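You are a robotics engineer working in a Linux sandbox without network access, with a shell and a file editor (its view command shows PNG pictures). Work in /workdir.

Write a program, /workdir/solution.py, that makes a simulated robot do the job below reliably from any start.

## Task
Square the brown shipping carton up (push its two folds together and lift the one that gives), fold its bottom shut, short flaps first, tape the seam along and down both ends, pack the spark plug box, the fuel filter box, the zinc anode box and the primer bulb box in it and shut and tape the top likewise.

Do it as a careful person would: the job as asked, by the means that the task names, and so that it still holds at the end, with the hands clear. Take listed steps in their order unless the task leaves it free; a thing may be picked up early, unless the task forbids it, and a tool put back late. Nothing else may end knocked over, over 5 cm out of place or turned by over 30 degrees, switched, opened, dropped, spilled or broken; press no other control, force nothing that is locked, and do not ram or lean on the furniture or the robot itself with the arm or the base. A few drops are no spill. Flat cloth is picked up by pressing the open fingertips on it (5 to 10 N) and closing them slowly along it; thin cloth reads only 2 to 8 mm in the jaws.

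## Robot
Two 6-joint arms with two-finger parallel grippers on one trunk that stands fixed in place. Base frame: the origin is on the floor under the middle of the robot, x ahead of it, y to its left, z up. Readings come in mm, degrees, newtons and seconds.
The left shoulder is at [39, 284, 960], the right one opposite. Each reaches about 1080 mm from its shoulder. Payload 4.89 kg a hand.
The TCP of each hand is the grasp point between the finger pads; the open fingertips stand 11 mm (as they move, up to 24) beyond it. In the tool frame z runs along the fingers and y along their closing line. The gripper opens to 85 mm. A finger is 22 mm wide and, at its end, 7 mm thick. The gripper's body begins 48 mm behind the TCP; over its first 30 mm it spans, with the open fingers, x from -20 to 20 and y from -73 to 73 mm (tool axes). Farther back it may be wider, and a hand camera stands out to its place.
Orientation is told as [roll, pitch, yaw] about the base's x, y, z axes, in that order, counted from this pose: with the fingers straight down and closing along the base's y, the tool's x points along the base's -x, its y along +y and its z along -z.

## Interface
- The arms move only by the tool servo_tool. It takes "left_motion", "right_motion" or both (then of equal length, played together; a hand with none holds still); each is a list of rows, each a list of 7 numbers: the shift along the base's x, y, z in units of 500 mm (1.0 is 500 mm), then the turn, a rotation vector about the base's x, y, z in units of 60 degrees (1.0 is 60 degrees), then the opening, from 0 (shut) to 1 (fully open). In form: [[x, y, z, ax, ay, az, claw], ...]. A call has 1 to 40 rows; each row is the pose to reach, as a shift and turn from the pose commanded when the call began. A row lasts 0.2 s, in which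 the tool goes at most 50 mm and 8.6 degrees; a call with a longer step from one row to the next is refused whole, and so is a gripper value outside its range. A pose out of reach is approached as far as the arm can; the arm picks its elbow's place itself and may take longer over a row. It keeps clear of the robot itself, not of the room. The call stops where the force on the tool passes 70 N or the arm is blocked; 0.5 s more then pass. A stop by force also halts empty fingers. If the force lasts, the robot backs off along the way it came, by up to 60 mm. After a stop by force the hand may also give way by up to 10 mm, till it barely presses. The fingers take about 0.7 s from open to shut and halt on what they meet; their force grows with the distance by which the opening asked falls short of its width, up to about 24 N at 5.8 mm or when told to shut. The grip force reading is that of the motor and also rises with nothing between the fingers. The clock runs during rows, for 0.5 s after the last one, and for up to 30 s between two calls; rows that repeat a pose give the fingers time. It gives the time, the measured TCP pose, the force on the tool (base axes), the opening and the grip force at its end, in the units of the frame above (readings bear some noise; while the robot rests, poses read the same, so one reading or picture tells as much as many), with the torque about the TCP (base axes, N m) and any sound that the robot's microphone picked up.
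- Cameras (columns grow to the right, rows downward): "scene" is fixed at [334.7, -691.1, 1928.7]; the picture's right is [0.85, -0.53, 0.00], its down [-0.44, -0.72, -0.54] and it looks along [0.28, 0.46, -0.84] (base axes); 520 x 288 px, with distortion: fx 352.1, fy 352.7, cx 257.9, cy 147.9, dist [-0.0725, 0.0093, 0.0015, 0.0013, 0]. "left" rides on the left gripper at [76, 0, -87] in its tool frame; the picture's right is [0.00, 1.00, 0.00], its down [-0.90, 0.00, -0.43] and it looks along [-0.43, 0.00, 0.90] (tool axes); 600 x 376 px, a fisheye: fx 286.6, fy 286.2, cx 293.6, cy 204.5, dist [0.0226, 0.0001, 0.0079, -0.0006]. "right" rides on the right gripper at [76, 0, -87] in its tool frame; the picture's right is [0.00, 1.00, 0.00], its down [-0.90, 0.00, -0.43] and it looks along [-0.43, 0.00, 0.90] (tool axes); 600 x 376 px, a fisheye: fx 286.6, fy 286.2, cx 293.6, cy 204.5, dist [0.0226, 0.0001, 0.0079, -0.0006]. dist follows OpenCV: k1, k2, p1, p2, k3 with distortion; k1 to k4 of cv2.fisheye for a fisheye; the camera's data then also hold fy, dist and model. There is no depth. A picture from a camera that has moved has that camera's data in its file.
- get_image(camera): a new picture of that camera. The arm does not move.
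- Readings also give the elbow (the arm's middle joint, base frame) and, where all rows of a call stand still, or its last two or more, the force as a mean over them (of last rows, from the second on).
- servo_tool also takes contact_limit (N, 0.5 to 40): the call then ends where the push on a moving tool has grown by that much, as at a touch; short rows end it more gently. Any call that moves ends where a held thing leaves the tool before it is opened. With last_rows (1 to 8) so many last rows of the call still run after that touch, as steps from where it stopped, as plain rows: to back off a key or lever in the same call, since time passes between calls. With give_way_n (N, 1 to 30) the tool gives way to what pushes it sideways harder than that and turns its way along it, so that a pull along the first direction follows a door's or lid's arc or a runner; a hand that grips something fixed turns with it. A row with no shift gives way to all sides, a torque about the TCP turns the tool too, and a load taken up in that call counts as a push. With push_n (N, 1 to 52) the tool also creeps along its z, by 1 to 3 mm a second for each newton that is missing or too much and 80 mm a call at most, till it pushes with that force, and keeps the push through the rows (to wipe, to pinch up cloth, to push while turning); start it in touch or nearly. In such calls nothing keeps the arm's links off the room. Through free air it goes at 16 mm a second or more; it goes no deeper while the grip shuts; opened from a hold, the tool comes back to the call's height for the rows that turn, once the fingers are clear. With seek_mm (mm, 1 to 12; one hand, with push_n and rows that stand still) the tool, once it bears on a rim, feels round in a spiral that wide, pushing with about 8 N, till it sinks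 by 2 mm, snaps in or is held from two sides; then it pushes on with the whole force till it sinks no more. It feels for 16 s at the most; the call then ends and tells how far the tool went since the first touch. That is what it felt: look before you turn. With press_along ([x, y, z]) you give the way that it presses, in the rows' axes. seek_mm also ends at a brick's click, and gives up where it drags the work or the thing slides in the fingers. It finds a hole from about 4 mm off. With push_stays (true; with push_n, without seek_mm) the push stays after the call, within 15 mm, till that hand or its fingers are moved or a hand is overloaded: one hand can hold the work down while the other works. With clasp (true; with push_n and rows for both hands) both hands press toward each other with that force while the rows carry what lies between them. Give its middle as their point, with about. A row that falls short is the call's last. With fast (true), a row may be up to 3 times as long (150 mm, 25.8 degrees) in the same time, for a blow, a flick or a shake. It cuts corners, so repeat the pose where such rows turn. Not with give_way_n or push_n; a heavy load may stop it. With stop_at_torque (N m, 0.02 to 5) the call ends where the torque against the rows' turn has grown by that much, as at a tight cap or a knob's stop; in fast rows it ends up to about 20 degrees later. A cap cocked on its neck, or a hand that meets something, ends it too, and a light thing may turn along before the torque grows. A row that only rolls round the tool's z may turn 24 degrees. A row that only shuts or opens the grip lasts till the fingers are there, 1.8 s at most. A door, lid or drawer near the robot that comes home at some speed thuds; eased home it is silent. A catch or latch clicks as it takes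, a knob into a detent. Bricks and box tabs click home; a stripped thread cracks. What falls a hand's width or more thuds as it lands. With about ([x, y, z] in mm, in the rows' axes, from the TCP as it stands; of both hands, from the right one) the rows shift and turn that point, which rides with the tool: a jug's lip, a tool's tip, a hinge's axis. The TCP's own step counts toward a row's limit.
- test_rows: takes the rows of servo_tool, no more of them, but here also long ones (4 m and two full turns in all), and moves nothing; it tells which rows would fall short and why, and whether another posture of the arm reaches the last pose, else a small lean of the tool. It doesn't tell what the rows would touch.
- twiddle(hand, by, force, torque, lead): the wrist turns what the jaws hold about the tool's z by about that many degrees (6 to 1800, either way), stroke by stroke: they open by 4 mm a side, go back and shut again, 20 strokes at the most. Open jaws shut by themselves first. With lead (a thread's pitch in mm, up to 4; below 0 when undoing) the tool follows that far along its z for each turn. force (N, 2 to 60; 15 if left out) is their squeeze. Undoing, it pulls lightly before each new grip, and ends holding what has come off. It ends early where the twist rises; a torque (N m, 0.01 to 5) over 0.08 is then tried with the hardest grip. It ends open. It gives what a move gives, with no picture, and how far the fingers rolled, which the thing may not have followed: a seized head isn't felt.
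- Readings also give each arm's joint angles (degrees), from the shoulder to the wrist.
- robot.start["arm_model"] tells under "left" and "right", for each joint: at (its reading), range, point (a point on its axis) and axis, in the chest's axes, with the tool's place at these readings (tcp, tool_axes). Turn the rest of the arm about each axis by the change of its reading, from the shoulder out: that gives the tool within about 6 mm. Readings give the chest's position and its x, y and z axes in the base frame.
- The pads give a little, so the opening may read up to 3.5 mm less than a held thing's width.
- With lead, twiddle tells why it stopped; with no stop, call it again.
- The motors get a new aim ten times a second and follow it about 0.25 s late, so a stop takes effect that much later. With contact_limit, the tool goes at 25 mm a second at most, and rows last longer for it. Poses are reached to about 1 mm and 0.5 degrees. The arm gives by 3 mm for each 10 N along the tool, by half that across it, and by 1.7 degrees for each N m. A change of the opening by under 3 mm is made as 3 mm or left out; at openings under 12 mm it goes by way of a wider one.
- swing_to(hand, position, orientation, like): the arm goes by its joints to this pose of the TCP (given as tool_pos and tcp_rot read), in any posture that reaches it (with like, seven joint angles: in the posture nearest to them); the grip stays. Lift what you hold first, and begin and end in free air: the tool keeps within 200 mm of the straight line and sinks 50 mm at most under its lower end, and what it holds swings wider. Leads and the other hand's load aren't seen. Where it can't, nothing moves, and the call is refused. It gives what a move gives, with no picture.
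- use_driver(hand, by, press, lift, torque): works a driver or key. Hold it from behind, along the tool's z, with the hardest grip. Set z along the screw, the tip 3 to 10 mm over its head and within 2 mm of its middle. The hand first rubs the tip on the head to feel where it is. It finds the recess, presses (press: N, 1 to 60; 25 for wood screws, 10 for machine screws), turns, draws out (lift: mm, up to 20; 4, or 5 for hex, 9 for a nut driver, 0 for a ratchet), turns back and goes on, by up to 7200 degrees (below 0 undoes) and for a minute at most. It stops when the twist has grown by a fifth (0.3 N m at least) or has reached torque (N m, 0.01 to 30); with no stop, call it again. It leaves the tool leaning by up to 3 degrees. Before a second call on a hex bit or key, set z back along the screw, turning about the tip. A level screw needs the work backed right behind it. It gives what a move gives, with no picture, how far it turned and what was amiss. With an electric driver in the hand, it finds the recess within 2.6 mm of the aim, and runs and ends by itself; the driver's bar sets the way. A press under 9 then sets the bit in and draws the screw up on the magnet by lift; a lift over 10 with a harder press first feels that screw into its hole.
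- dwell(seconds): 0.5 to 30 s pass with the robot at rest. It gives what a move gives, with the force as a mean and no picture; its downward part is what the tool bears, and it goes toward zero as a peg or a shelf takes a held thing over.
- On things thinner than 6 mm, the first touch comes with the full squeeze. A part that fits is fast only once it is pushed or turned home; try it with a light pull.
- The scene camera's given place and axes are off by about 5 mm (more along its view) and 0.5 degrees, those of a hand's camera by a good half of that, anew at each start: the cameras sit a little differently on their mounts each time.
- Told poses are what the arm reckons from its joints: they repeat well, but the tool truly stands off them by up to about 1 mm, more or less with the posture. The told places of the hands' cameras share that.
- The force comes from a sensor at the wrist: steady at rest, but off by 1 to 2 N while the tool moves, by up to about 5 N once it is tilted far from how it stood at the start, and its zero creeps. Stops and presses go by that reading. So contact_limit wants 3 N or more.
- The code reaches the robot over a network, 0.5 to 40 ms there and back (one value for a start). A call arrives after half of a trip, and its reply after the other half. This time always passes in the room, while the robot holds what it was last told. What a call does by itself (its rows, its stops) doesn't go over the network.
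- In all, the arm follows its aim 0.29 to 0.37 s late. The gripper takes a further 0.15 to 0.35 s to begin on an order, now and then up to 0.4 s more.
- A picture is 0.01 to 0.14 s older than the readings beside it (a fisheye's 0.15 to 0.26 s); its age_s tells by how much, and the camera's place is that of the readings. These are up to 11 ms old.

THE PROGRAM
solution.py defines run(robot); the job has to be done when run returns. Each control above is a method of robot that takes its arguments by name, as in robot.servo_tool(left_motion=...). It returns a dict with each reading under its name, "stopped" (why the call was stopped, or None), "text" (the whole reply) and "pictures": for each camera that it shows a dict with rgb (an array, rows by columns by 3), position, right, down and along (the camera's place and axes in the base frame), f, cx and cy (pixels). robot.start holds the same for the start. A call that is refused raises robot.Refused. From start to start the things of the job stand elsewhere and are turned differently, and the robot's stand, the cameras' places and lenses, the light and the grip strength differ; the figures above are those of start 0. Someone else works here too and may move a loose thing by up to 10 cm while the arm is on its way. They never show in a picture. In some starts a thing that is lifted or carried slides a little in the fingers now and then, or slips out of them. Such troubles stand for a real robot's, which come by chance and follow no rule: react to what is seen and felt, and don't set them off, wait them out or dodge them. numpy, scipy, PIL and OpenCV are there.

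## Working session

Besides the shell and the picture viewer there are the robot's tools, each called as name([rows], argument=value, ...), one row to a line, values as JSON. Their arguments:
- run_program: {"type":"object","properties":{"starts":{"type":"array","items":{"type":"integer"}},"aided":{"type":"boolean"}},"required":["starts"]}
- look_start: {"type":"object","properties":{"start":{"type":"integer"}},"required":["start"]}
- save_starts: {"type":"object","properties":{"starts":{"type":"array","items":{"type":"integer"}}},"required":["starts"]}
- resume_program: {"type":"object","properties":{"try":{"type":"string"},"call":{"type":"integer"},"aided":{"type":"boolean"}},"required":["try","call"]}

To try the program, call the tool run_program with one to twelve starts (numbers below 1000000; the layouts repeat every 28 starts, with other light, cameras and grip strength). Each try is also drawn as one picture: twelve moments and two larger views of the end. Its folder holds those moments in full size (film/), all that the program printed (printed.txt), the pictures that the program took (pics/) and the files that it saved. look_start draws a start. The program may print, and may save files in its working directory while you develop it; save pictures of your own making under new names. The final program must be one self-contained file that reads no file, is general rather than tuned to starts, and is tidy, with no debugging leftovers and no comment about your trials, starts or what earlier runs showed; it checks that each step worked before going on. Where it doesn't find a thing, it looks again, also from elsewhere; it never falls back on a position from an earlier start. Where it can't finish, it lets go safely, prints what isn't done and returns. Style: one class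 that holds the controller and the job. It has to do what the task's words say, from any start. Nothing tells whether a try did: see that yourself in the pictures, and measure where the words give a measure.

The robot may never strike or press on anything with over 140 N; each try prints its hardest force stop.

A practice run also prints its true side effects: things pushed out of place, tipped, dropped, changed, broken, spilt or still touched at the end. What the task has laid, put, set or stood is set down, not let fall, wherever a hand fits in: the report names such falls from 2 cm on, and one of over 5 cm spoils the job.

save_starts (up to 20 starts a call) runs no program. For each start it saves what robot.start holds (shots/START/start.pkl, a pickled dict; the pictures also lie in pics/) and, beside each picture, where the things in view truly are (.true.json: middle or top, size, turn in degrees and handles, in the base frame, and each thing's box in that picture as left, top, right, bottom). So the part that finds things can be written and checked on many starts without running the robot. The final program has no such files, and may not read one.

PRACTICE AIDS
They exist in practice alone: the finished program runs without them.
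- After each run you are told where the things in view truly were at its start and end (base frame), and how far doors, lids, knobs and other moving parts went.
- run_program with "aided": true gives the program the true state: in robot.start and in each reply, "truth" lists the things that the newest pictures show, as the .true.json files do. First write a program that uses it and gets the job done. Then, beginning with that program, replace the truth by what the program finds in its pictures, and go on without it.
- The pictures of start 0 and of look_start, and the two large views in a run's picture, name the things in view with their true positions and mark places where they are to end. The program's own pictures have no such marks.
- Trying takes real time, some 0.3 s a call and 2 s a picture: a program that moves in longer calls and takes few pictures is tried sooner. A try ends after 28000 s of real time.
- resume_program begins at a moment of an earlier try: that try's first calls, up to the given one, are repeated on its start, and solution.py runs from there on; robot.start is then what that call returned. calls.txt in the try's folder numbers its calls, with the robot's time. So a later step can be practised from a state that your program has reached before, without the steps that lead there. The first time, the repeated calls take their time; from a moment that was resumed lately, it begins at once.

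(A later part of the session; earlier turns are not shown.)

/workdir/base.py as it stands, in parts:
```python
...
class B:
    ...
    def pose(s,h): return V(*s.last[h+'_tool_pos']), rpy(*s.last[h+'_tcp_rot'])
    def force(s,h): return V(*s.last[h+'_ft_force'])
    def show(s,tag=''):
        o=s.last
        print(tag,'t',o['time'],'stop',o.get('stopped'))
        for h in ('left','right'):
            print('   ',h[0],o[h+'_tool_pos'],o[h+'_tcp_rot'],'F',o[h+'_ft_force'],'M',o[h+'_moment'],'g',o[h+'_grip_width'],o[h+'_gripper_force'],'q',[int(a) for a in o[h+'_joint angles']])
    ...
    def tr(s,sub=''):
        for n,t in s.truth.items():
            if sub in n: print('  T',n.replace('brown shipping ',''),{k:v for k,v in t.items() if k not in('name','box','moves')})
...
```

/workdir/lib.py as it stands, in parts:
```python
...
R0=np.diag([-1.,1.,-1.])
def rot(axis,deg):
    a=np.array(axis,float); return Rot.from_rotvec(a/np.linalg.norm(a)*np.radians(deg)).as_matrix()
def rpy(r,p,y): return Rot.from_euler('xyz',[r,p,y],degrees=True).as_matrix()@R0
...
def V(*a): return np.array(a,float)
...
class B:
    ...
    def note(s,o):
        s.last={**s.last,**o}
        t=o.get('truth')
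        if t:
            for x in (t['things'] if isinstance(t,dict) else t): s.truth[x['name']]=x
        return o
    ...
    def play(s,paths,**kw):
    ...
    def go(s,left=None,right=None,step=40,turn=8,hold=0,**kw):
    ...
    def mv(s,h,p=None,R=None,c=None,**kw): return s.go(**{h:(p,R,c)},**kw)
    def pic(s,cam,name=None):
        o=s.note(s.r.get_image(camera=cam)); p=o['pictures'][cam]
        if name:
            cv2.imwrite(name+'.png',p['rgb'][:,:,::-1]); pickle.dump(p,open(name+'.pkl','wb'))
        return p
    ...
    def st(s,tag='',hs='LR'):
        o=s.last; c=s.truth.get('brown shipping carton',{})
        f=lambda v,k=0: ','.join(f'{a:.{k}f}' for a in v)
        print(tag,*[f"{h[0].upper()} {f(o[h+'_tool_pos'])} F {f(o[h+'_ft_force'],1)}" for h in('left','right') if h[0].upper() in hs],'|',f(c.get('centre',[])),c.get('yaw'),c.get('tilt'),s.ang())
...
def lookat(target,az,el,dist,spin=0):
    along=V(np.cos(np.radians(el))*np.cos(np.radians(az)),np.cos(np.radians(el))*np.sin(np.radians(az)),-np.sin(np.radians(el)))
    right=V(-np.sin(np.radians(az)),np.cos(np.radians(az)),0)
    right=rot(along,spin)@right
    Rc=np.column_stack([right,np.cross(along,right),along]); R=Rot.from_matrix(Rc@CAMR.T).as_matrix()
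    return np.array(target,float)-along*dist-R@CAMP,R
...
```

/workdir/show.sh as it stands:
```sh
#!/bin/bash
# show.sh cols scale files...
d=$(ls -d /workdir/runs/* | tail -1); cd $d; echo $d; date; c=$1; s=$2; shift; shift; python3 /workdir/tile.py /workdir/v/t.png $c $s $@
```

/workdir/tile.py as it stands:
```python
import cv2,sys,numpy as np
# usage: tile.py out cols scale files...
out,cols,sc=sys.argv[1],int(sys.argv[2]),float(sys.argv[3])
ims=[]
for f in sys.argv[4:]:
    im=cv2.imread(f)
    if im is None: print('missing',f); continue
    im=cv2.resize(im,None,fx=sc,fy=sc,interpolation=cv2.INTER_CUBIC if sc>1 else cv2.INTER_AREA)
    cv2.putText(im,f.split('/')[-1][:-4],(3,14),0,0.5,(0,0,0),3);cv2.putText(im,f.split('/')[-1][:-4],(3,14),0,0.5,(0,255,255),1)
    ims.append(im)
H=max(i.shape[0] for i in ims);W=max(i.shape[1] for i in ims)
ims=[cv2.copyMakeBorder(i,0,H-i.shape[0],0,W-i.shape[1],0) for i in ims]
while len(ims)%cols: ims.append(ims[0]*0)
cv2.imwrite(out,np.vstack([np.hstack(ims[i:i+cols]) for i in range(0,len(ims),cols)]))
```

run_program(starts=[20], aided=true)

```text
start 20: the program ran to its end; ended at 59 s after 37 calls; force stops 0; side effects: none; picture: runs/014_start20/film.png
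truly, at the start (base frame, mm): brown shipping carton middle [775.0, -45.0, 742.0], turned -90.0 degrees; spark plug box middle [653.0, 298.0, 754.0], turned 78.0 degrees; brown shipping carton inside top [730.0, -45.0, 818.0], turned -90.0 degrees; fuel filter box middle [782.0, 233.0, 760.0], turned -82.0 degrees; zinc anode box middle [946.0, 152.0, 755.0], turned -36.0 degrees; primer bulb box middle [643.0, 135.0, 761.0], turned 31.0 degrees; brown shipping carton back bottom flap middle [686.0, -195.0, 751.0], turned to 0.0 degrees (shut 90.0, open 0.0); brown shipping carton back wall middle [775.0, -195.0, 751.0], turned to 178.0 degrees (shut 90.0, open 0.0); brown shipping carton front bottom flap middle [686.0, -45.0, 742.0], turned to 0.0 degrees (shut 90.0, open 0.0); brown shipping carton left bottom flap middle [690.0, -10.0, 748.0], turned to 0.0 degrees (shut 90.0, open 0.0); brown shipping carton back top flap middle [864.0, -195.0, 751.0], turned to 0.0 degrees (shut 90.0, open 0.0); brown shipping carton left wall middle [775.0, -10.0, 748.0], turned to 2.0 degrees (shut 90.0, open 0.0); red tape gun middle [794.0, -456.0, 769.0], turned 10.0 degrees; brown shipping carton front top flap middle [864.0, -45.0, 742.0], turned to 0.0 degrees (shut 90.0, open 0.0); brown shipping carton left top flap middle [860.0, -10.0, 748.0], turned to 0.0 degrees (shut 90.0, open 0.0)
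truly, at the end (base frame, mm): brown shipping carton middle [775.0, -51.0, 742.0], turned -92.0 degrees; spark plug box middle [653.0, 298.0, 754.0], turned 78.0 degrees; fuel filter box middle [782.0, 233.0, 760.0], turned -82.0 degrees; zinc anode box middle [946.0, 152.0, 755.0], turned -36.0 degrees; primer bulb box middle [643.0, 135.0, 761.0], turned 31.0 degrees; brown shipping carton left wall middle [779.0, 45.0, 817.0], turned to 78.0 degrees (shut 90.0, open 0.0); brown shipping carton left bottom flap middle [694.0, 48.0, 817.0], turned to -0.0 degrees (shut 90.0, open 0.0); brown shipping carton back wall middle [774.0, -82.0, 892.0], turned to 102.0 degrees (shut 90.0, open 0.0); brown shipping carton back bottom flap middle [685.0, -79.0, 892.0], turned to 0.0 degrees (shut 90.0, open 0.0); brown shipping carton right wall middle [771.0, -178.0, 817.0], turned to 78.0 degrees (shut 90.0, open 0.0); brown shipping carton right bottom flap middle [686.0, -175.0, 816.0], turned to -0.0 degrees (shut 90.0, open 0.0); brown shipping carton left top flap middle [864.0, 42.0, 817.0], turned to 0.0 degrees (shut 90.0, open 0.0); brown shipping carton front bottom flap middle [687.0, -48.0, 742.0], turned to 0.0 degrees (shut 90.0, open 0.0); brown shipping carton back top flap middle [863.0, -85.0, 892.0], turned to 0.0 degrees (shut 90.0, open 0.0); brown shipping carton right top flap middle [856.0, -182.0, 816.0], turned to 0.0 degrees (shut 90.0, open 0.0); red tape gun middle [794.0, -456.0, 769.0], turned 10.0 degrees
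truly, parts that move: brown shipping carton back bottom flap turns from 90 (shut) to 0 (open) degrees: 0 at the start, 0 to 0 on the way, 0 at the end; brown shipping carton back wall turns from 90 (shut) to 0 (open) degrees: 178 at the start, 45 to 178 on the way, 102 at the end; brown shipping carton front bottom flap turns from 90 (shut) to 0 (open) degrees: 0 at the start, 0 to 0.1 on the way, 0 at the end; brown shipping carton left bottom flap turns from 90 (shut) to 0 (open) degrees: 0 at the start, 0 to 0 on the way, -0 at the end; brown shipping carton back top flap turns from 90 (shut) to 0 (open) degrees: 0 at the start, 0 to 0 on the way, 0 at the end; brown shipping carton left wall turns from 90 (shut) to 0 (open) degrees: 2 at the start, 2 to 135 on the way, 78 at the end; brown shipping carton front top flap turns from 90 (shut) to 0 (open) degrees: 0 at the start, 0 to 1.1 on the way, 1.1 at the end; brown shipping carton left top flap turns from 90 (shut) to 0 (open) degrees: 0 at the start, 0 to 0 on the way, 0 at the end
R 746,-318,793 F -0.2,-9.5,-1.1 | 776,-45,749 -90.0 4 W 2 B(l,r,f,b) 0,-,0,0 T 0,-,0,0
12.1 L 746,73,765 F 0.5,12.2,1.9 R 746,-316,793 F -0.3,-11.9,-0.6 | 776,-46,742 -90.0 0 W 12 B(l,r,f,b) 0,-,0,0 T 0,-,0,0
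20 L 745,80,764 F 0.8,6.4,-1.4 R 745,-309,811 F -0.4,-7.7,-0.4 | 775,-42,746 -90.0 2 W 14 B(l,r,f,b) 0,-,0,0 T 0,-,0,0
30 L 745,84,763 F 1.0,4.3,-1.4 R 745,-299,834 F -0.4,-6.3,-0.2 | 775,-43,744 -90.0 1 W 29 B(l,r,f,b) 0,-,0,0 T 0,-,0,0
45 L 745,88,760 F 0.9,4.2,-0.8 R 745,-276,865 F -0.2,-5.9,1.3 | 775,-43,745 -90.0 2 W 45 B(l,r,f,b) 0,-,0,0 T 0,-,0,0
60 L 745,88,761 F 0.5,4.9,-1.1 R 745,-246,890 F -0.7,-7.4,4.7 | 775,-43,745 -90.0 2 W 60 B(l,r,f,b) 0,-,0,0 T 0,-,0,0
75 L 745,88,761 F 0.7,6.2,-0.7 R 746,-211,906 F -0.5,-6.2,7.8 | 775,-44,745 -90.0 2 W 76 B(l,r,f,b) 0,-,0,0 T 0,-,0,0
90 L 745,88,761 F 0.7,4.3,-0.8 R 746,-172,912 F -0.9,-2.7,10.8 | 776,-46,746 -90.0 2 W 92 B(l,r,f,b) 0,-,0,0 T 0,-,0,0
100 L 745,86,761 F 0.7,0.0,-0.8 R 745,-146,904 F -0.8,-1.9,-0.8 | 775,-52,742 -90.0 0 W 103 B(l,r,f,b) 0,-,0,0 T 0,-,0,0
110 L 745,87,762 F 0.2,5.3,-0.9 R 746,-124,898 F -0.2,-8.1,-0.5 | 775,-76,756 -90.0 1 W 124 B(l,r,f,b) 0,-,0,0 T 0,-,0,0
118 L 746,88,762 F 1.0,6.6,-0.8 R 745,-106,889 F -0.6,-8.7,-0.9 | 769,-85,755 -91.0 6 W 135 B(l,r,f,b) -0,-,0,0 T 0,-,1,0
110 L 745,86,761 F 0.9,-0.5,-0.7 R 745,-121,899 F -0.9,-0.8,1.8 | 774,-76,745 -91.0 2 W 121 B(l,r,f,b) -0,-,0,0 T 0,0,1,0
100 L 745,86,761 F 1.1,-1.3,0.4 R 745,-146,904 F -0.5,-0.7,-0.7 | 774,-77,742 -91.0 0 W 112 B(l,r,f,b) -0,-,0,0 T 0,0,1,0
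90 L 745,86,761 F 0.9,-1.1,0.4 R 745,-171,906 F -0.2,-0.8,-0.9 | 774,-77,742 -91.0 0 W 103 B(l,r,f,b) -0,-,0,0 T 0,0,1,0
80 L 745,86,761 F 1.0,-1.1,0.2 R 745,-196,904 F -0.9,-0.7,-0.9 | 774,-77,742 -91.0 0 W 94 B(l,r,f,b) -0,-,0,0 T 0,0,1,0
70 L 745,86,761 F 1.0,-1.2,0.7 R 745,-221,897 F -0.1,-0.3,-0.6 | 774,-77,742 -91.0 0 W 84 B(l,r,f,b) -0,-0,0,0 T 0,0,1,0
60 L 745,86,761 F 0.9,-1.2,0.4 R 745,-244,887 F -0.7,-0.6,-0.7 | 774,-77,742 -91.0 0 W 78 B(l,r,f,b) -0,-0,0,0 T 0,0,1,0
50 L 745,86,761 F 1.0,-1.3,0.3 R 745,-265,872 F -0.7,0.0,-0.6 | 774,-77,742 -91.0 0 W 78 B(l,r,f,b) -0,-0,0,0 T 0,0,1,0
40 L 745,86,761 F 0.6,-1.2,0.4 R 745,-282,854 F -0.3,-0.6,-0.6 | 774,-77,742 -91.0 0 W 78 B(l,r,f,b) -0,-0,0,0 T 0,0,1,0
30 L 745,86,761 F 1.0,-1.3,0.2 R 745,-297,834 F -0.5,-0.8,-1.1 | 774,-77,742 -91.0 0 W 78 B(l,r,f,b) -0,-0,0,0 T 0,0,1,0
released L 745,86,761 F 0.9,-1.0,0.5 R 745,-171,936 F -0.6,-0.7,-1.3 | 775,-51,742 -92.0 0 W 78 B(l,r,f,b) -0,-0,0,0 T 0,0,1,0
```

```bash
cd /workdir; ./show.sh 2 1.0 a2.png a1.png a3.png a4.png
```

```text
/workdir/runs/014_start20
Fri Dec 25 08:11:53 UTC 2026
```

View /workdir/v/t.png

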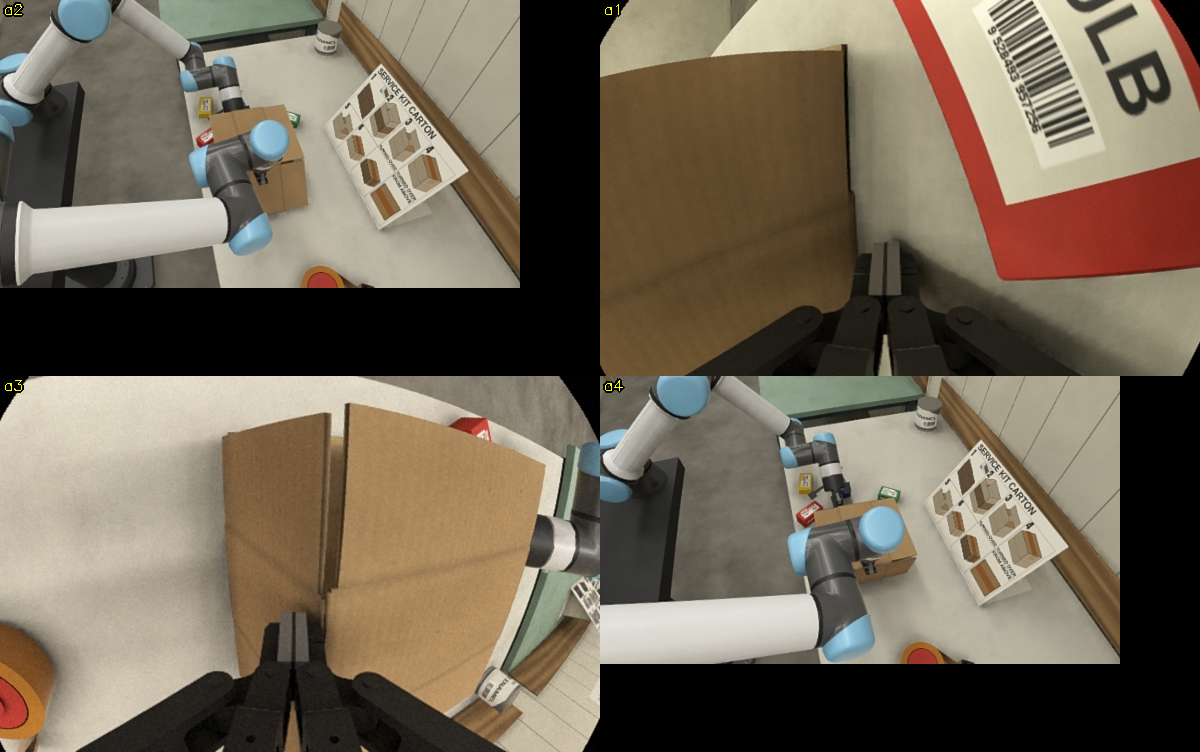

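```bash
cd /workdir
cat > e1.py <<'E'
def run(robot):
    b=B(robot)
    ex=V(np.cos(np.radians(-2)),np.sin(np.radians(-2)),0); ey=V(-ex[1],ex[0],0); ez=V(0,0,1)
    c=V(775,-51,740)
    P=lambda x,y,z: c+ex*x+ey*y+ez*z
    def tip(e,R): return e-23*R[:,2]
    b.go(left=(b.cmd['left'][0]+V(0,40,80),),right=([640,-230,980],R0))
    b.mv('left',[560,140,900],rpy(0,-30,0))
    RL=rpy(0,-60,-25)@np.eye(3); RL=RL@rot([0,0,1],90)
    if RL[1,0]<0: RL=RL@rot([0,0,1],180)
    b.mv('left',tip(P(-170,85,50),RL),RL); b.mv('left',tip(P(-108,60,25),RL))
    b.mv('left',b.cmd['left'][0]-ez*25,contact_limit=4,step=3); b.mv('left',b.cmd['left'][0]-ez*4)
    b.pic('scene','a0'); b.pic('left'); b.st('pin','L')
    H=P(-50.5,-100,150)
    def at(a,off=0,r=60):
        t=np.radians(a); d=-ex*np.cos(t)-ez*np.sin(t); n=-ex*np.sin(t)+ez*np.cos(t)
        R=rot(ey,-max(0,a-45))@rot(ez,-2)@R0
        return (tip(H+d*r+n*(11+off),R),R)
    b.mv('right',*at(0,20))
    for top in (30,60,90,110,130):
        b.play({'right':[at(a)+(0,) for a in range(0,top+1,5)]+[at(top)+(0,)]*3}); b.st(f'to {top}','R')
        b.play({'right':[at(a)+(0,) for a in range(top,-1,-5)]+[at(0,5)+(0,)]*2}); b.st(f'  back','R')
    b.note(robot.dwell(seconds=20)); b.st('wait','R')
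    b.pic('scene','a1')
E
cat lib.py e1.py > solution.py
```

```text
(no output)
```

resume_program(try="runs/014_start20", call=37, aided=true)

```text
start 20: the program ran to its end; ended at 139 s after 21 calls; force stops 0; side effects: kit carton front bottom is still touched; picture: runs/015_start20/film.png
truly, at the start (base frame, mm): brown shipping carton middle [775.0, -45.0, 742.0], turned -90.0 degrees; spark plug box middle [653.0, 298.0, 754.0], turned 78.0 degrees; brown shipping carton inside top [730.0, -45.0, 818.0], turned -90.0 degrees; fuel filter box middle [782.0, 233.0, 760.0], turned -82.0 degrees; zinc anode box middle [946.0, 152.0, 755.0], turned -36.0 degrees; primer bulb box middle [643.0, 135.0, 761.0], turned 31.0 degrees; brown shipping carton back bottom flap middle [686.0, -195.0, 751.0], turned to 0.0 degrees (shut 90.0, open 0.0); brown shipping carton back wall middle [775.0, -195.0, 751.0], turned to 178.0 degrees (shut 90.0, open 0.0); brown shipping carton front bottom flap middle [686.0, -45.0, 742.0], turned to 0.0 degrees (shut 90.0, open 0.0); brown shipping carton left bottom flap middle [690.0, -10.0, 748.0], turned to 0.0 degrees (shut 90.0, open 0.0); brown shipping carton back top flap middle [864.0, -195.0, 751.0], turned to 0.0 degrees (shut 90.0, open 0.0); brown shipping carton left wall middle [775.0, -10.0, 748.0], turned to 2.0 degrees (shut 90.0, open 0.0); red tape gun middle [794.0, -456.0, 769.0], turned 10.0 degrees; brown shipping carton front top flap middle [864.0, -45.0, 742.0], turned to 0.0 degrees (shut 90.0, open 0.0); brown shipping carton left top flap middle [860.0, -10.0, 748.0], turned to 0.0 degrees (shut 90.0, open 0.0)
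truly, at the end (base frame, mm): brown shipping carton middle [800.0, -27.0, 742.0], turned -78.0 degrees; spark plug box middle [653.0, 298.0, 754.0], turned 78.0 degrees; fuel filter box middle [782.0, 233.0, 760.0], turned -82.0 degrees; zinc anode box middle [946.0, 152.0, 755.0], turned -36.0 degrees; primer bulb box middle [643.0, 135.0, 761.0], turned 31.0 degrees; brown shipping carton left bottom flap middle [696.0, 51.0, 818.0], turned to 0.0 degrees (shut 90.0, open 0.0); brown shipping carton front bottom flap middle [713.0, -45.0, 742.0], turned to -0.4 degrees (shut 90.0, open 0.0); brown shipping carton back bottom flap middle [723.0, -72.0, 876.0], turned to 26.6 degrees (shut 90.0, open 0.0); brown shipping carton right bottom flap middle [744.0, -169.0, 817.0], turned to -2.5 degrees (shut 90.0, open 0.0); brown shipping carton left wall middle [779.0, 69.0, 818.0], turned to 79.1 degrees (shut 90.0, open 0.0); brown shipping carton back wall middle [806.0, -54.0, 893.0], turned to 100.9 degrees (shut 90.0, open 0.0); brown shipping carton right wall middle [826.0, -150.0, 817.0], turned to 79.1 degrees (shut 90.0, open 0.0); brown shipping carton left top flap middle [862.0, 87.0, 818.0], turned to 0.0 degrees (shut 90.0, open 0.0); brown shipping carton back top flap middle [893.0, -36.0, 893.0], turned to 0.0 degrees (shut 90.0, open 0.0); brown shipping carton right top flap middle [909.0, -132.0, 817.0], turned to -0.0 degrees (shut 90.0, open 0.0); red tape gun middle [794.0, -456.0, 769.0], turned 10.0 degrees
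truly, parts that move: brown shipping carton back bottom flap turns from 90 (shut) to 0 (open) degrees: 0 at the start, 0 to 51.1 on the way, 26.6 at the end; brown shipping carton back wall turns from 90 (shut) to 0 (open) degrees: 178 at the start, 45 to 178 on the way, 100.9 at the end; brown shipping carton front bottom flap turns from 90 (shut) to 0 (open) degrees: 0 at the start, -0.7 to 0.2 on the way, -0.4 at the end; brown shipping carton left bottom flap turns from 90 (shut) to 0 (open) degrees: 0 at the start, 0 to 0 on the way, 0 at the end; brown shipping carton back top flap turns from 90 (shut) to 0 (open) degrees: 0 at the start, 0 to 0 on the way, 0 at the end; brown shipping carton left wall turns from 90 (shut) to 0 (open) degrees: 2 at the start, 2 to 135 on the way, 79.1 at the end; brown shipping carton front top flap turns from 90 (shut) to 0 (open) degrees: 0 at the start, 0 to 1.1 on the way, 1 at the end; brown shipping carton left top flap turns from 90 (shut) to 0 (open) degrees: 0 at the start, 0 to 0 on the way, 0 at the end
pin L 652,21,762 F 2.4,1.3,8.3 | 775,-51,742 -92.0 0 W 78 B(l,r,f,b) -0,-0,-0,0 T 0,0,1,0
to 30 R 663,-147,896 F -2.3,-1.9,7.8 | 775,-51,742 -92.0 0 W 78 B(l,r,f,b) -0,-3,0,24 T 0,0,1,0
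  back R 660,-147,929 F 0.1,-0.2,-0.6 | 775,-51,742 -92.0 0 W 78 B(l,r,f,b) -0,-2,-0,10 T 0,0,1,0
to 60 R 674,-148,870 F -5.2,-0.5,8.3 | 778,-49,742 -91.0 0 W 77 B(l,r,f,b) -0,-11,0,51 T 0,0,1,0
  back R 660,-147,929 F 0.3,0.1,-0.5 | 779,-48,742 -90.0 0 W 78 B(l,r,f,b) -0,-3,-0,26 T 0,0,1,0
to 90 R 692,-148,849 F -3.6,0.7,3.6 | 796,-34,742 -81.0 0 W 78 B(l,r,f,b) 0,-10,0,50 T 0,0,1,0
  back R 660,-147,929 F -0.1,0.0,-0.3 | 797,-33,742 -81.0 0 W 80 B(l,r,f,b) 0,-2,-0,26 T 0,0,1,0
to 110 R 709,-148,840 F -3.3,0.0,-1.6 | 798,-30,742 -79.0 0 W 79 B(l,r,f,b) 0,-3,-1,28 T 0,0,1,0
  back R 661,-147,929 F -0.6,0.5,-0.4 | 798,-30,742 -79.0 0 W 79 B(l,r,f,b) 0,-2,-0,27 T 0,0,1,0
to 130 R 728,-149,839 F -1.5,-0.1,-2.4 | 800,-27,742 -78.0 0 W 79 B(l,r,f,b) 0,-3,-0,28 T 0,0,1,0
  back R 661,-147,929 F -0.5,0.1,-0.8 | 800,-27,742 -78.0 0 W 79 B(l,r,f,b) 0,-2,-0,27 T 0,0,1,0
wait R 661,-147,929 F -0.4,0.1,-0.9 | 800,-27,742 -78.0 0 W 79 B(l,r,f,b) 0,-2,-0,27 T 0,0,1,0
```

```bash
cd /workdir; ./show.sh 2 1.3 a0.png a1.png
```

```text
/workdir/runs/015_start20
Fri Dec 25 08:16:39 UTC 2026
```

View /workdir/v/t.png

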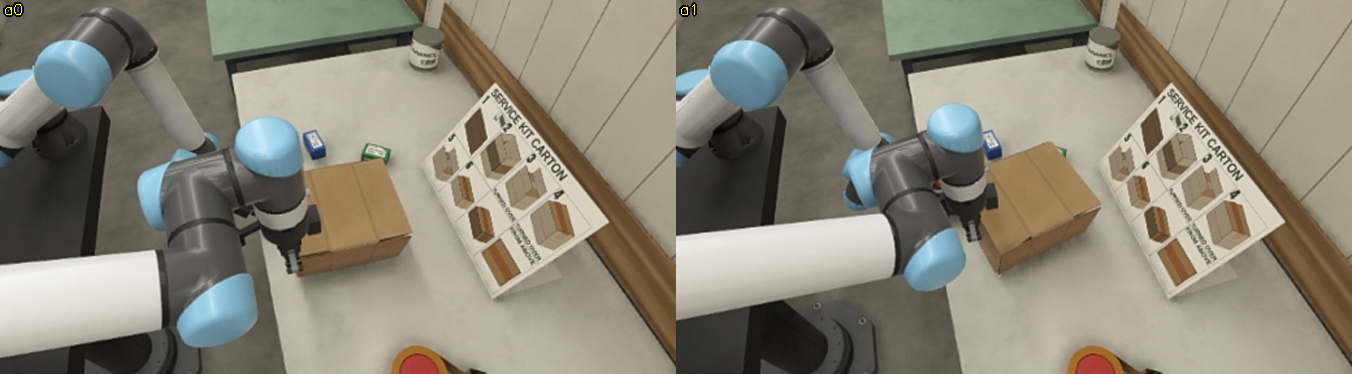

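```bash
cd /workdir
cat >> kin.py <<'E'
ROLLER=V(141,-50,0)
E
cat base.py kin.py cam.py > lib.py
cat > e1.py <<'E'
def run(robot):
    b=B(robot); ez=V(0,0,1)
    G=rot(ez,10); gc=V(794,-456,769)
    gp=V(-38,-18,0)
    Rg=G@R0
    b.go(left=([640,60,900],rpy(0,-40,-80)),right=(gc+G@gp+ez*90,Rg,0.6))
    b.mv('right',gc+G@gp+ez*4,hold=2); b.pic('right','a0'); f0=b.force('right'); m0=V(*b.last['right_moment'])
    b.mv('right',c=0,hold=3); print('grip',b.last['right_grip_width'],b.last['right_gripper_force'])
    p,R=b.cmd['right']; Rrel=R.T@G; prel=R.T@(gc+G@ROLLER-p)
    b.mv('right',p+ez*60,step=15,hold=4); print('weight',b.force('right')-f0,V(*b.last['right_moment'])*100-m0*100); b.pic('right','a1'); b.tr('gun')
    def gun(roller,th):
        t=np.radians(th); n=V(0,0,-1); m=V(0,1,0)
        u=n*np.cos(t)+m*np.sin(t); v=n*np.sin(t)-m*np.cos(t)
        Gm=np.column_stack([u,v,np.cross(u,v)]); R=Gm@Rrel.T
        return (np.array(roller,float)-R@prel,R)
    b.mv('right',V(700,-520,1050))
    b.mv('right',*gun([720,-560,830],-25),hold=3); b.pic('scene','a2'); b.tr('gun'); b.show()
    f0=b.force('right')
    b.mv('right',*gun([720,-560,765],-25))
    b.mv('right',*gun([720,-560,740],-25),contact_limit=4,step=3); p,R=b.pose('right'); r=p+R@prel; print('touch',r)
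    z=r[2]
    def rep(tag):
        p,R=b.pose('right'); g=b.truth.get('red tape gun',{})
        print(tag,p+R@prel,'F',b.force('right')-f0,'M',b.last['right_moment'],'w',b.last['right_grip_width'],g.get('centre'),g.get('yaw'),g.get('tilt'))
    b.mv('right',*gun([720,-560,z-3],-25),hold=3); rep('press')
    for y in (-550,-530,-500,-460,-420):
        b.mv('right',*gun([720,y,z-3],-25),step=10); rep(y)
    b.mv('left',*lookat([720,-470,770],-110,25,330))
    b.pic('left','a3'); b.pic('scene','a4')
    b.mv('right',*gun([720,-400,z+30],-25),step=10); rep('lift'); b.pic('left','a5')
    print(list(b.truth))
E
cat lib.py e1.py > solution.py
```

```text
(no output)
```

run_program(starts=[20], aided=true)

```text
start 20: the program ran to its end; ended at 34 s after 22 calls; force stops 0; side effects: kit tape gun is still touched; picture: runs/016_start20/film.png
truly, at the start (base frame, mm): brown shipping carton middle [775.0, -45.0, 742.0], turned -90.0 degrees; spark plug box middle [653.0, 298.0, 754.0], turned 78.0 degrees; brown shipping carton inside top [730.0, -45.0, 818.0], turned -90.0 degrees; fuel filter box middle [782.0, 233.0, 760.0], turned -82.0 degrees; zinc anode box middle [946.0, 152.0, 755.0], turned -36.0 degrees; primer bulb box middle [643.0, 135.0, 761.0], turned 31.0 degrees; brown shipping carton back bottom flap middle [686.0, -195.0, 751.0], turned to 0.0 degrees (shut 90.0, open 0.0); brown shipping carton back wall middle [775.0, -195.0, 751.0], turned to 178.0 degrees (shut 90.0, open 0.0); brown shipping carton front bottom flap middle [686.0, -45.0, 742.0], turned to 0.0 degrees (shut 90.0, open 0.0); brown shipping carton left bottom flap middle [690.0, -10.0, 748.0], turned to 0.0 degrees (shut 90.0, open 0.0); brown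 shipping carton back top flap middle [864.0, -195.0, 751.0], turned to 0.0 degrees (shut 90.0, open 0.0); brown shipping carton left wall middle [775.0, -10.0, 748.0], turned to 2.0 degrees (shut 90.0, open 0.0); red tape gun middle [794.0, -456.0, 769.0], turned 10.0 degrees; brown shipping carton front top flap middle [864.0, -45.0, 742.0], turned to 0.0 degrees (shut 90.0, open 0.0); brown shipping carton left top flap middle [860.0, -10.0, 748.0], turned to 0.0 degrees (shut 90.0, open 0.0)
truly, at the end (base frame, mm): spark plug box middle [653.0, 298.0, 754.0], turned 78.0 degrees; brown shipping carton inside top [730.0, -45.0, 818.0], turned -90.0 degrees; zinc anode box middle [946.0, 152.0, 755.0], turned -36.0 degrees; primer bulb box middle [643.0, 135.0, 761.0], turned 31.0 degrees; red tape gun middle [749.0, -388.0, 912.0], turned -27.0 degrees; brown shipping carton back wall middle [775.0, -195.0, 751.0], turned to 178.0 degrees (shut 90.0, open 0.0); brown shipping carton back bottom flap middle [686.0, -195.0, 751.0], turned to 0.0 degrees (shut 90.0, open 0.0); brown shipping carton back top flap middle [864.0, -195.0, 751.0], turned to 0.0 degrees (shut 90.0, open 0.0); brown shipping carton front bottom flap middle [686.0, -45.0, 742.0], turned to 0.0 degrees (shut 90.0, open 0.0); brown shipping carton front top flap middle [864.0, -45.0, 742.0], turned to 0.0 degrees (shut 90.0, open 0.0); brown shipping carton left wall middle [775.0, -10.0, 748.0], turned to 2.0 degrees (shut 90.0, open 0.0); brown shipping carton left bottom flap middle [690.0, -10.0, 748.0], turned to 0.0 degrees (shut 90.0, open 0.0); brown shipping carton left top flap middle [860.0, -10.0, 748.0], turned to 0.0 degrees (shut 90.0, open 0.0); carton leaflet middle [1159.0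, -120.0, 873.0], turned -90.0 degrees
truly, parts that move: brown shipping carton back bottom flap turns from 90 (shut) to 0 (open) degrees: 0 at the start, 0 to 0 on the way, 0 at the end; brown shipping carton back wall turns from 90 (shut) to 0 (open) degrees: 178 at the start, 178 to 178 on the way, 178 at the end; brown shipping carton front bottom flap turns from 90 (shut) to 0 (open) degrees: 0 at the start, 0 to 0 on the way, 0 at the end; brown shipping carton left bottom flap turns from 90 (shut) to 0 (open) degrees: 0 at the start, 0 to 0 on the way, 0 at the end; brown shipping carton back top flap turns from 90 (shut) to 0 (open) degrees: 0 at the start, 0 to 0 on the way, 0 at the end; brown shipping carton left wall turns from 90 (shut) to 0 (open) degrees: 2 at the start, 2 to 2 on the way, 2 at the end; brown shipping carton front top flap turns from 90 (shut) to 0 (open) degrees: 0 at the start, 0 to 0 on the way, 0 at the end; brown shipping carton left top flap turns from 90 (shut) to 0 (open) degrees: 0 at the start, 0 to 0 on the way, 0 at the end
grip 22.0 27.1
weight [-0.3  0.  -2. ] [-14.  -8.   0.]
  T red tape gun {'centre': [798.0, -456.0, 816.0], 'size': [307.0, 125.0, 58.0], 'yaw': 10.0, 'tilt': 20, 'foot_top_z': [737.0, 895.0], 'handles': [[714.0, -488.0, 847.0]]}
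  T red tape gun {'centre': [748.0, -547.0, 972.0], 'size': [307.0, 125.0, 58.0], 'yaw': -27.0, 'tilt': 125, 'foot_top_z': [822.0, 1123.0], 'handles': [[689.0, -502.0, 1031.0]]}
 t 18.3 stop None
    l [640.0, 61.1, 900.1] [0.2, -40.1, -80.0] F [1.1, -1.0, -0.4] M [0.05, 0.16, -0.14] g 85.0 0.1 q [7, 27, 0, 106, 148, 52, -67]
    r [716.4, -513.4, 1005.4] [89.9, 65.3, -90.2] F [-0.4, 0.1, -6.7] M [0.26, -0.25, -0.02] g 22.0 26.7 q [-31, 41, 0, 120, 251, 59, 155]
touch [ 720.3 -559.9  739.6]
press [ 721.9 -560.3  737.5] F [-0.3 -0.1  2.4] M [0.18, -0.55, 0.01] w 22.0 [749.0, -547.0, 881.0] -27.0 126
-550 [ 721.1 -551.3  736.7] F [ 0.  -1.   2.6] M [0.1, -0.61, 0.02] w 22.0 [749.0, -538.0, 880.0] -27.0 126
-530 [ 719.7 -530.1  736.6] F [-0.9 -0.2  1.9] M [0.14, -0.58, -0.06] w 22.0 [748.0, -518.0, 880.0] -27.0 126
-500 [ 719.8 -499.9  736.6] F [-0.9 -0.1  2. ] M [0.15, -0.52, -0.07] w 22.0 [748.0, -487.0, 880.0] -27.0 126
-460 [ 719.8 -460.3  736.6] F [-0.9  0.4  1.7] M [0.17, -0.6, -0.1] w 22.0 [749.0, -448.0, 880.0] -26.0 126
-420 [ 719.4 -419.2  736.8] F [-0.5 -0.2  1.5] M [0.18, -0.47, -0.03] w 22.0 [748.0, -407.0, 880.0] -26.0 126
SHORT left [ 783.3 -296.1  890.7] [ 767.2 -257.9  891. ]
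lift [ 719.5 -400.3  769.6] F [-0.8 -0.5  0.7] M [0.26, -0.2, 0.03] w 22.0 [749.0, -388.0, 913.0] -27.0 126
['brown shipping carton', 'spark plug box', 'brown shipping carton inside', 'fuel filter box', 'zinc anode box', 'primer bulb box', 'brown shipping carton back bottom flap', 'brown shipping carton back wall', 'brown shipping carton front bottom flap', 'brown shipping carton left bottom flap', 'brown shipping carton back top flap', 'brown shipping carton left wall', 'red tape gun', 'brown shipping carton front top flap', 'brown shipping carton left top flap', 'brown shipping carton right wall', 'brown shipping carton right bottom flap', 'brown shipping carton right top flap', 'carton leaflet']
```

```bash
cd /workdir; ./show.sh 3 1.0 a0.png a1.png a2.png a3.png a4.png a5.png
```

```text
/workdir/runs/016_start20
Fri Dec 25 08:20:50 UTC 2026
```

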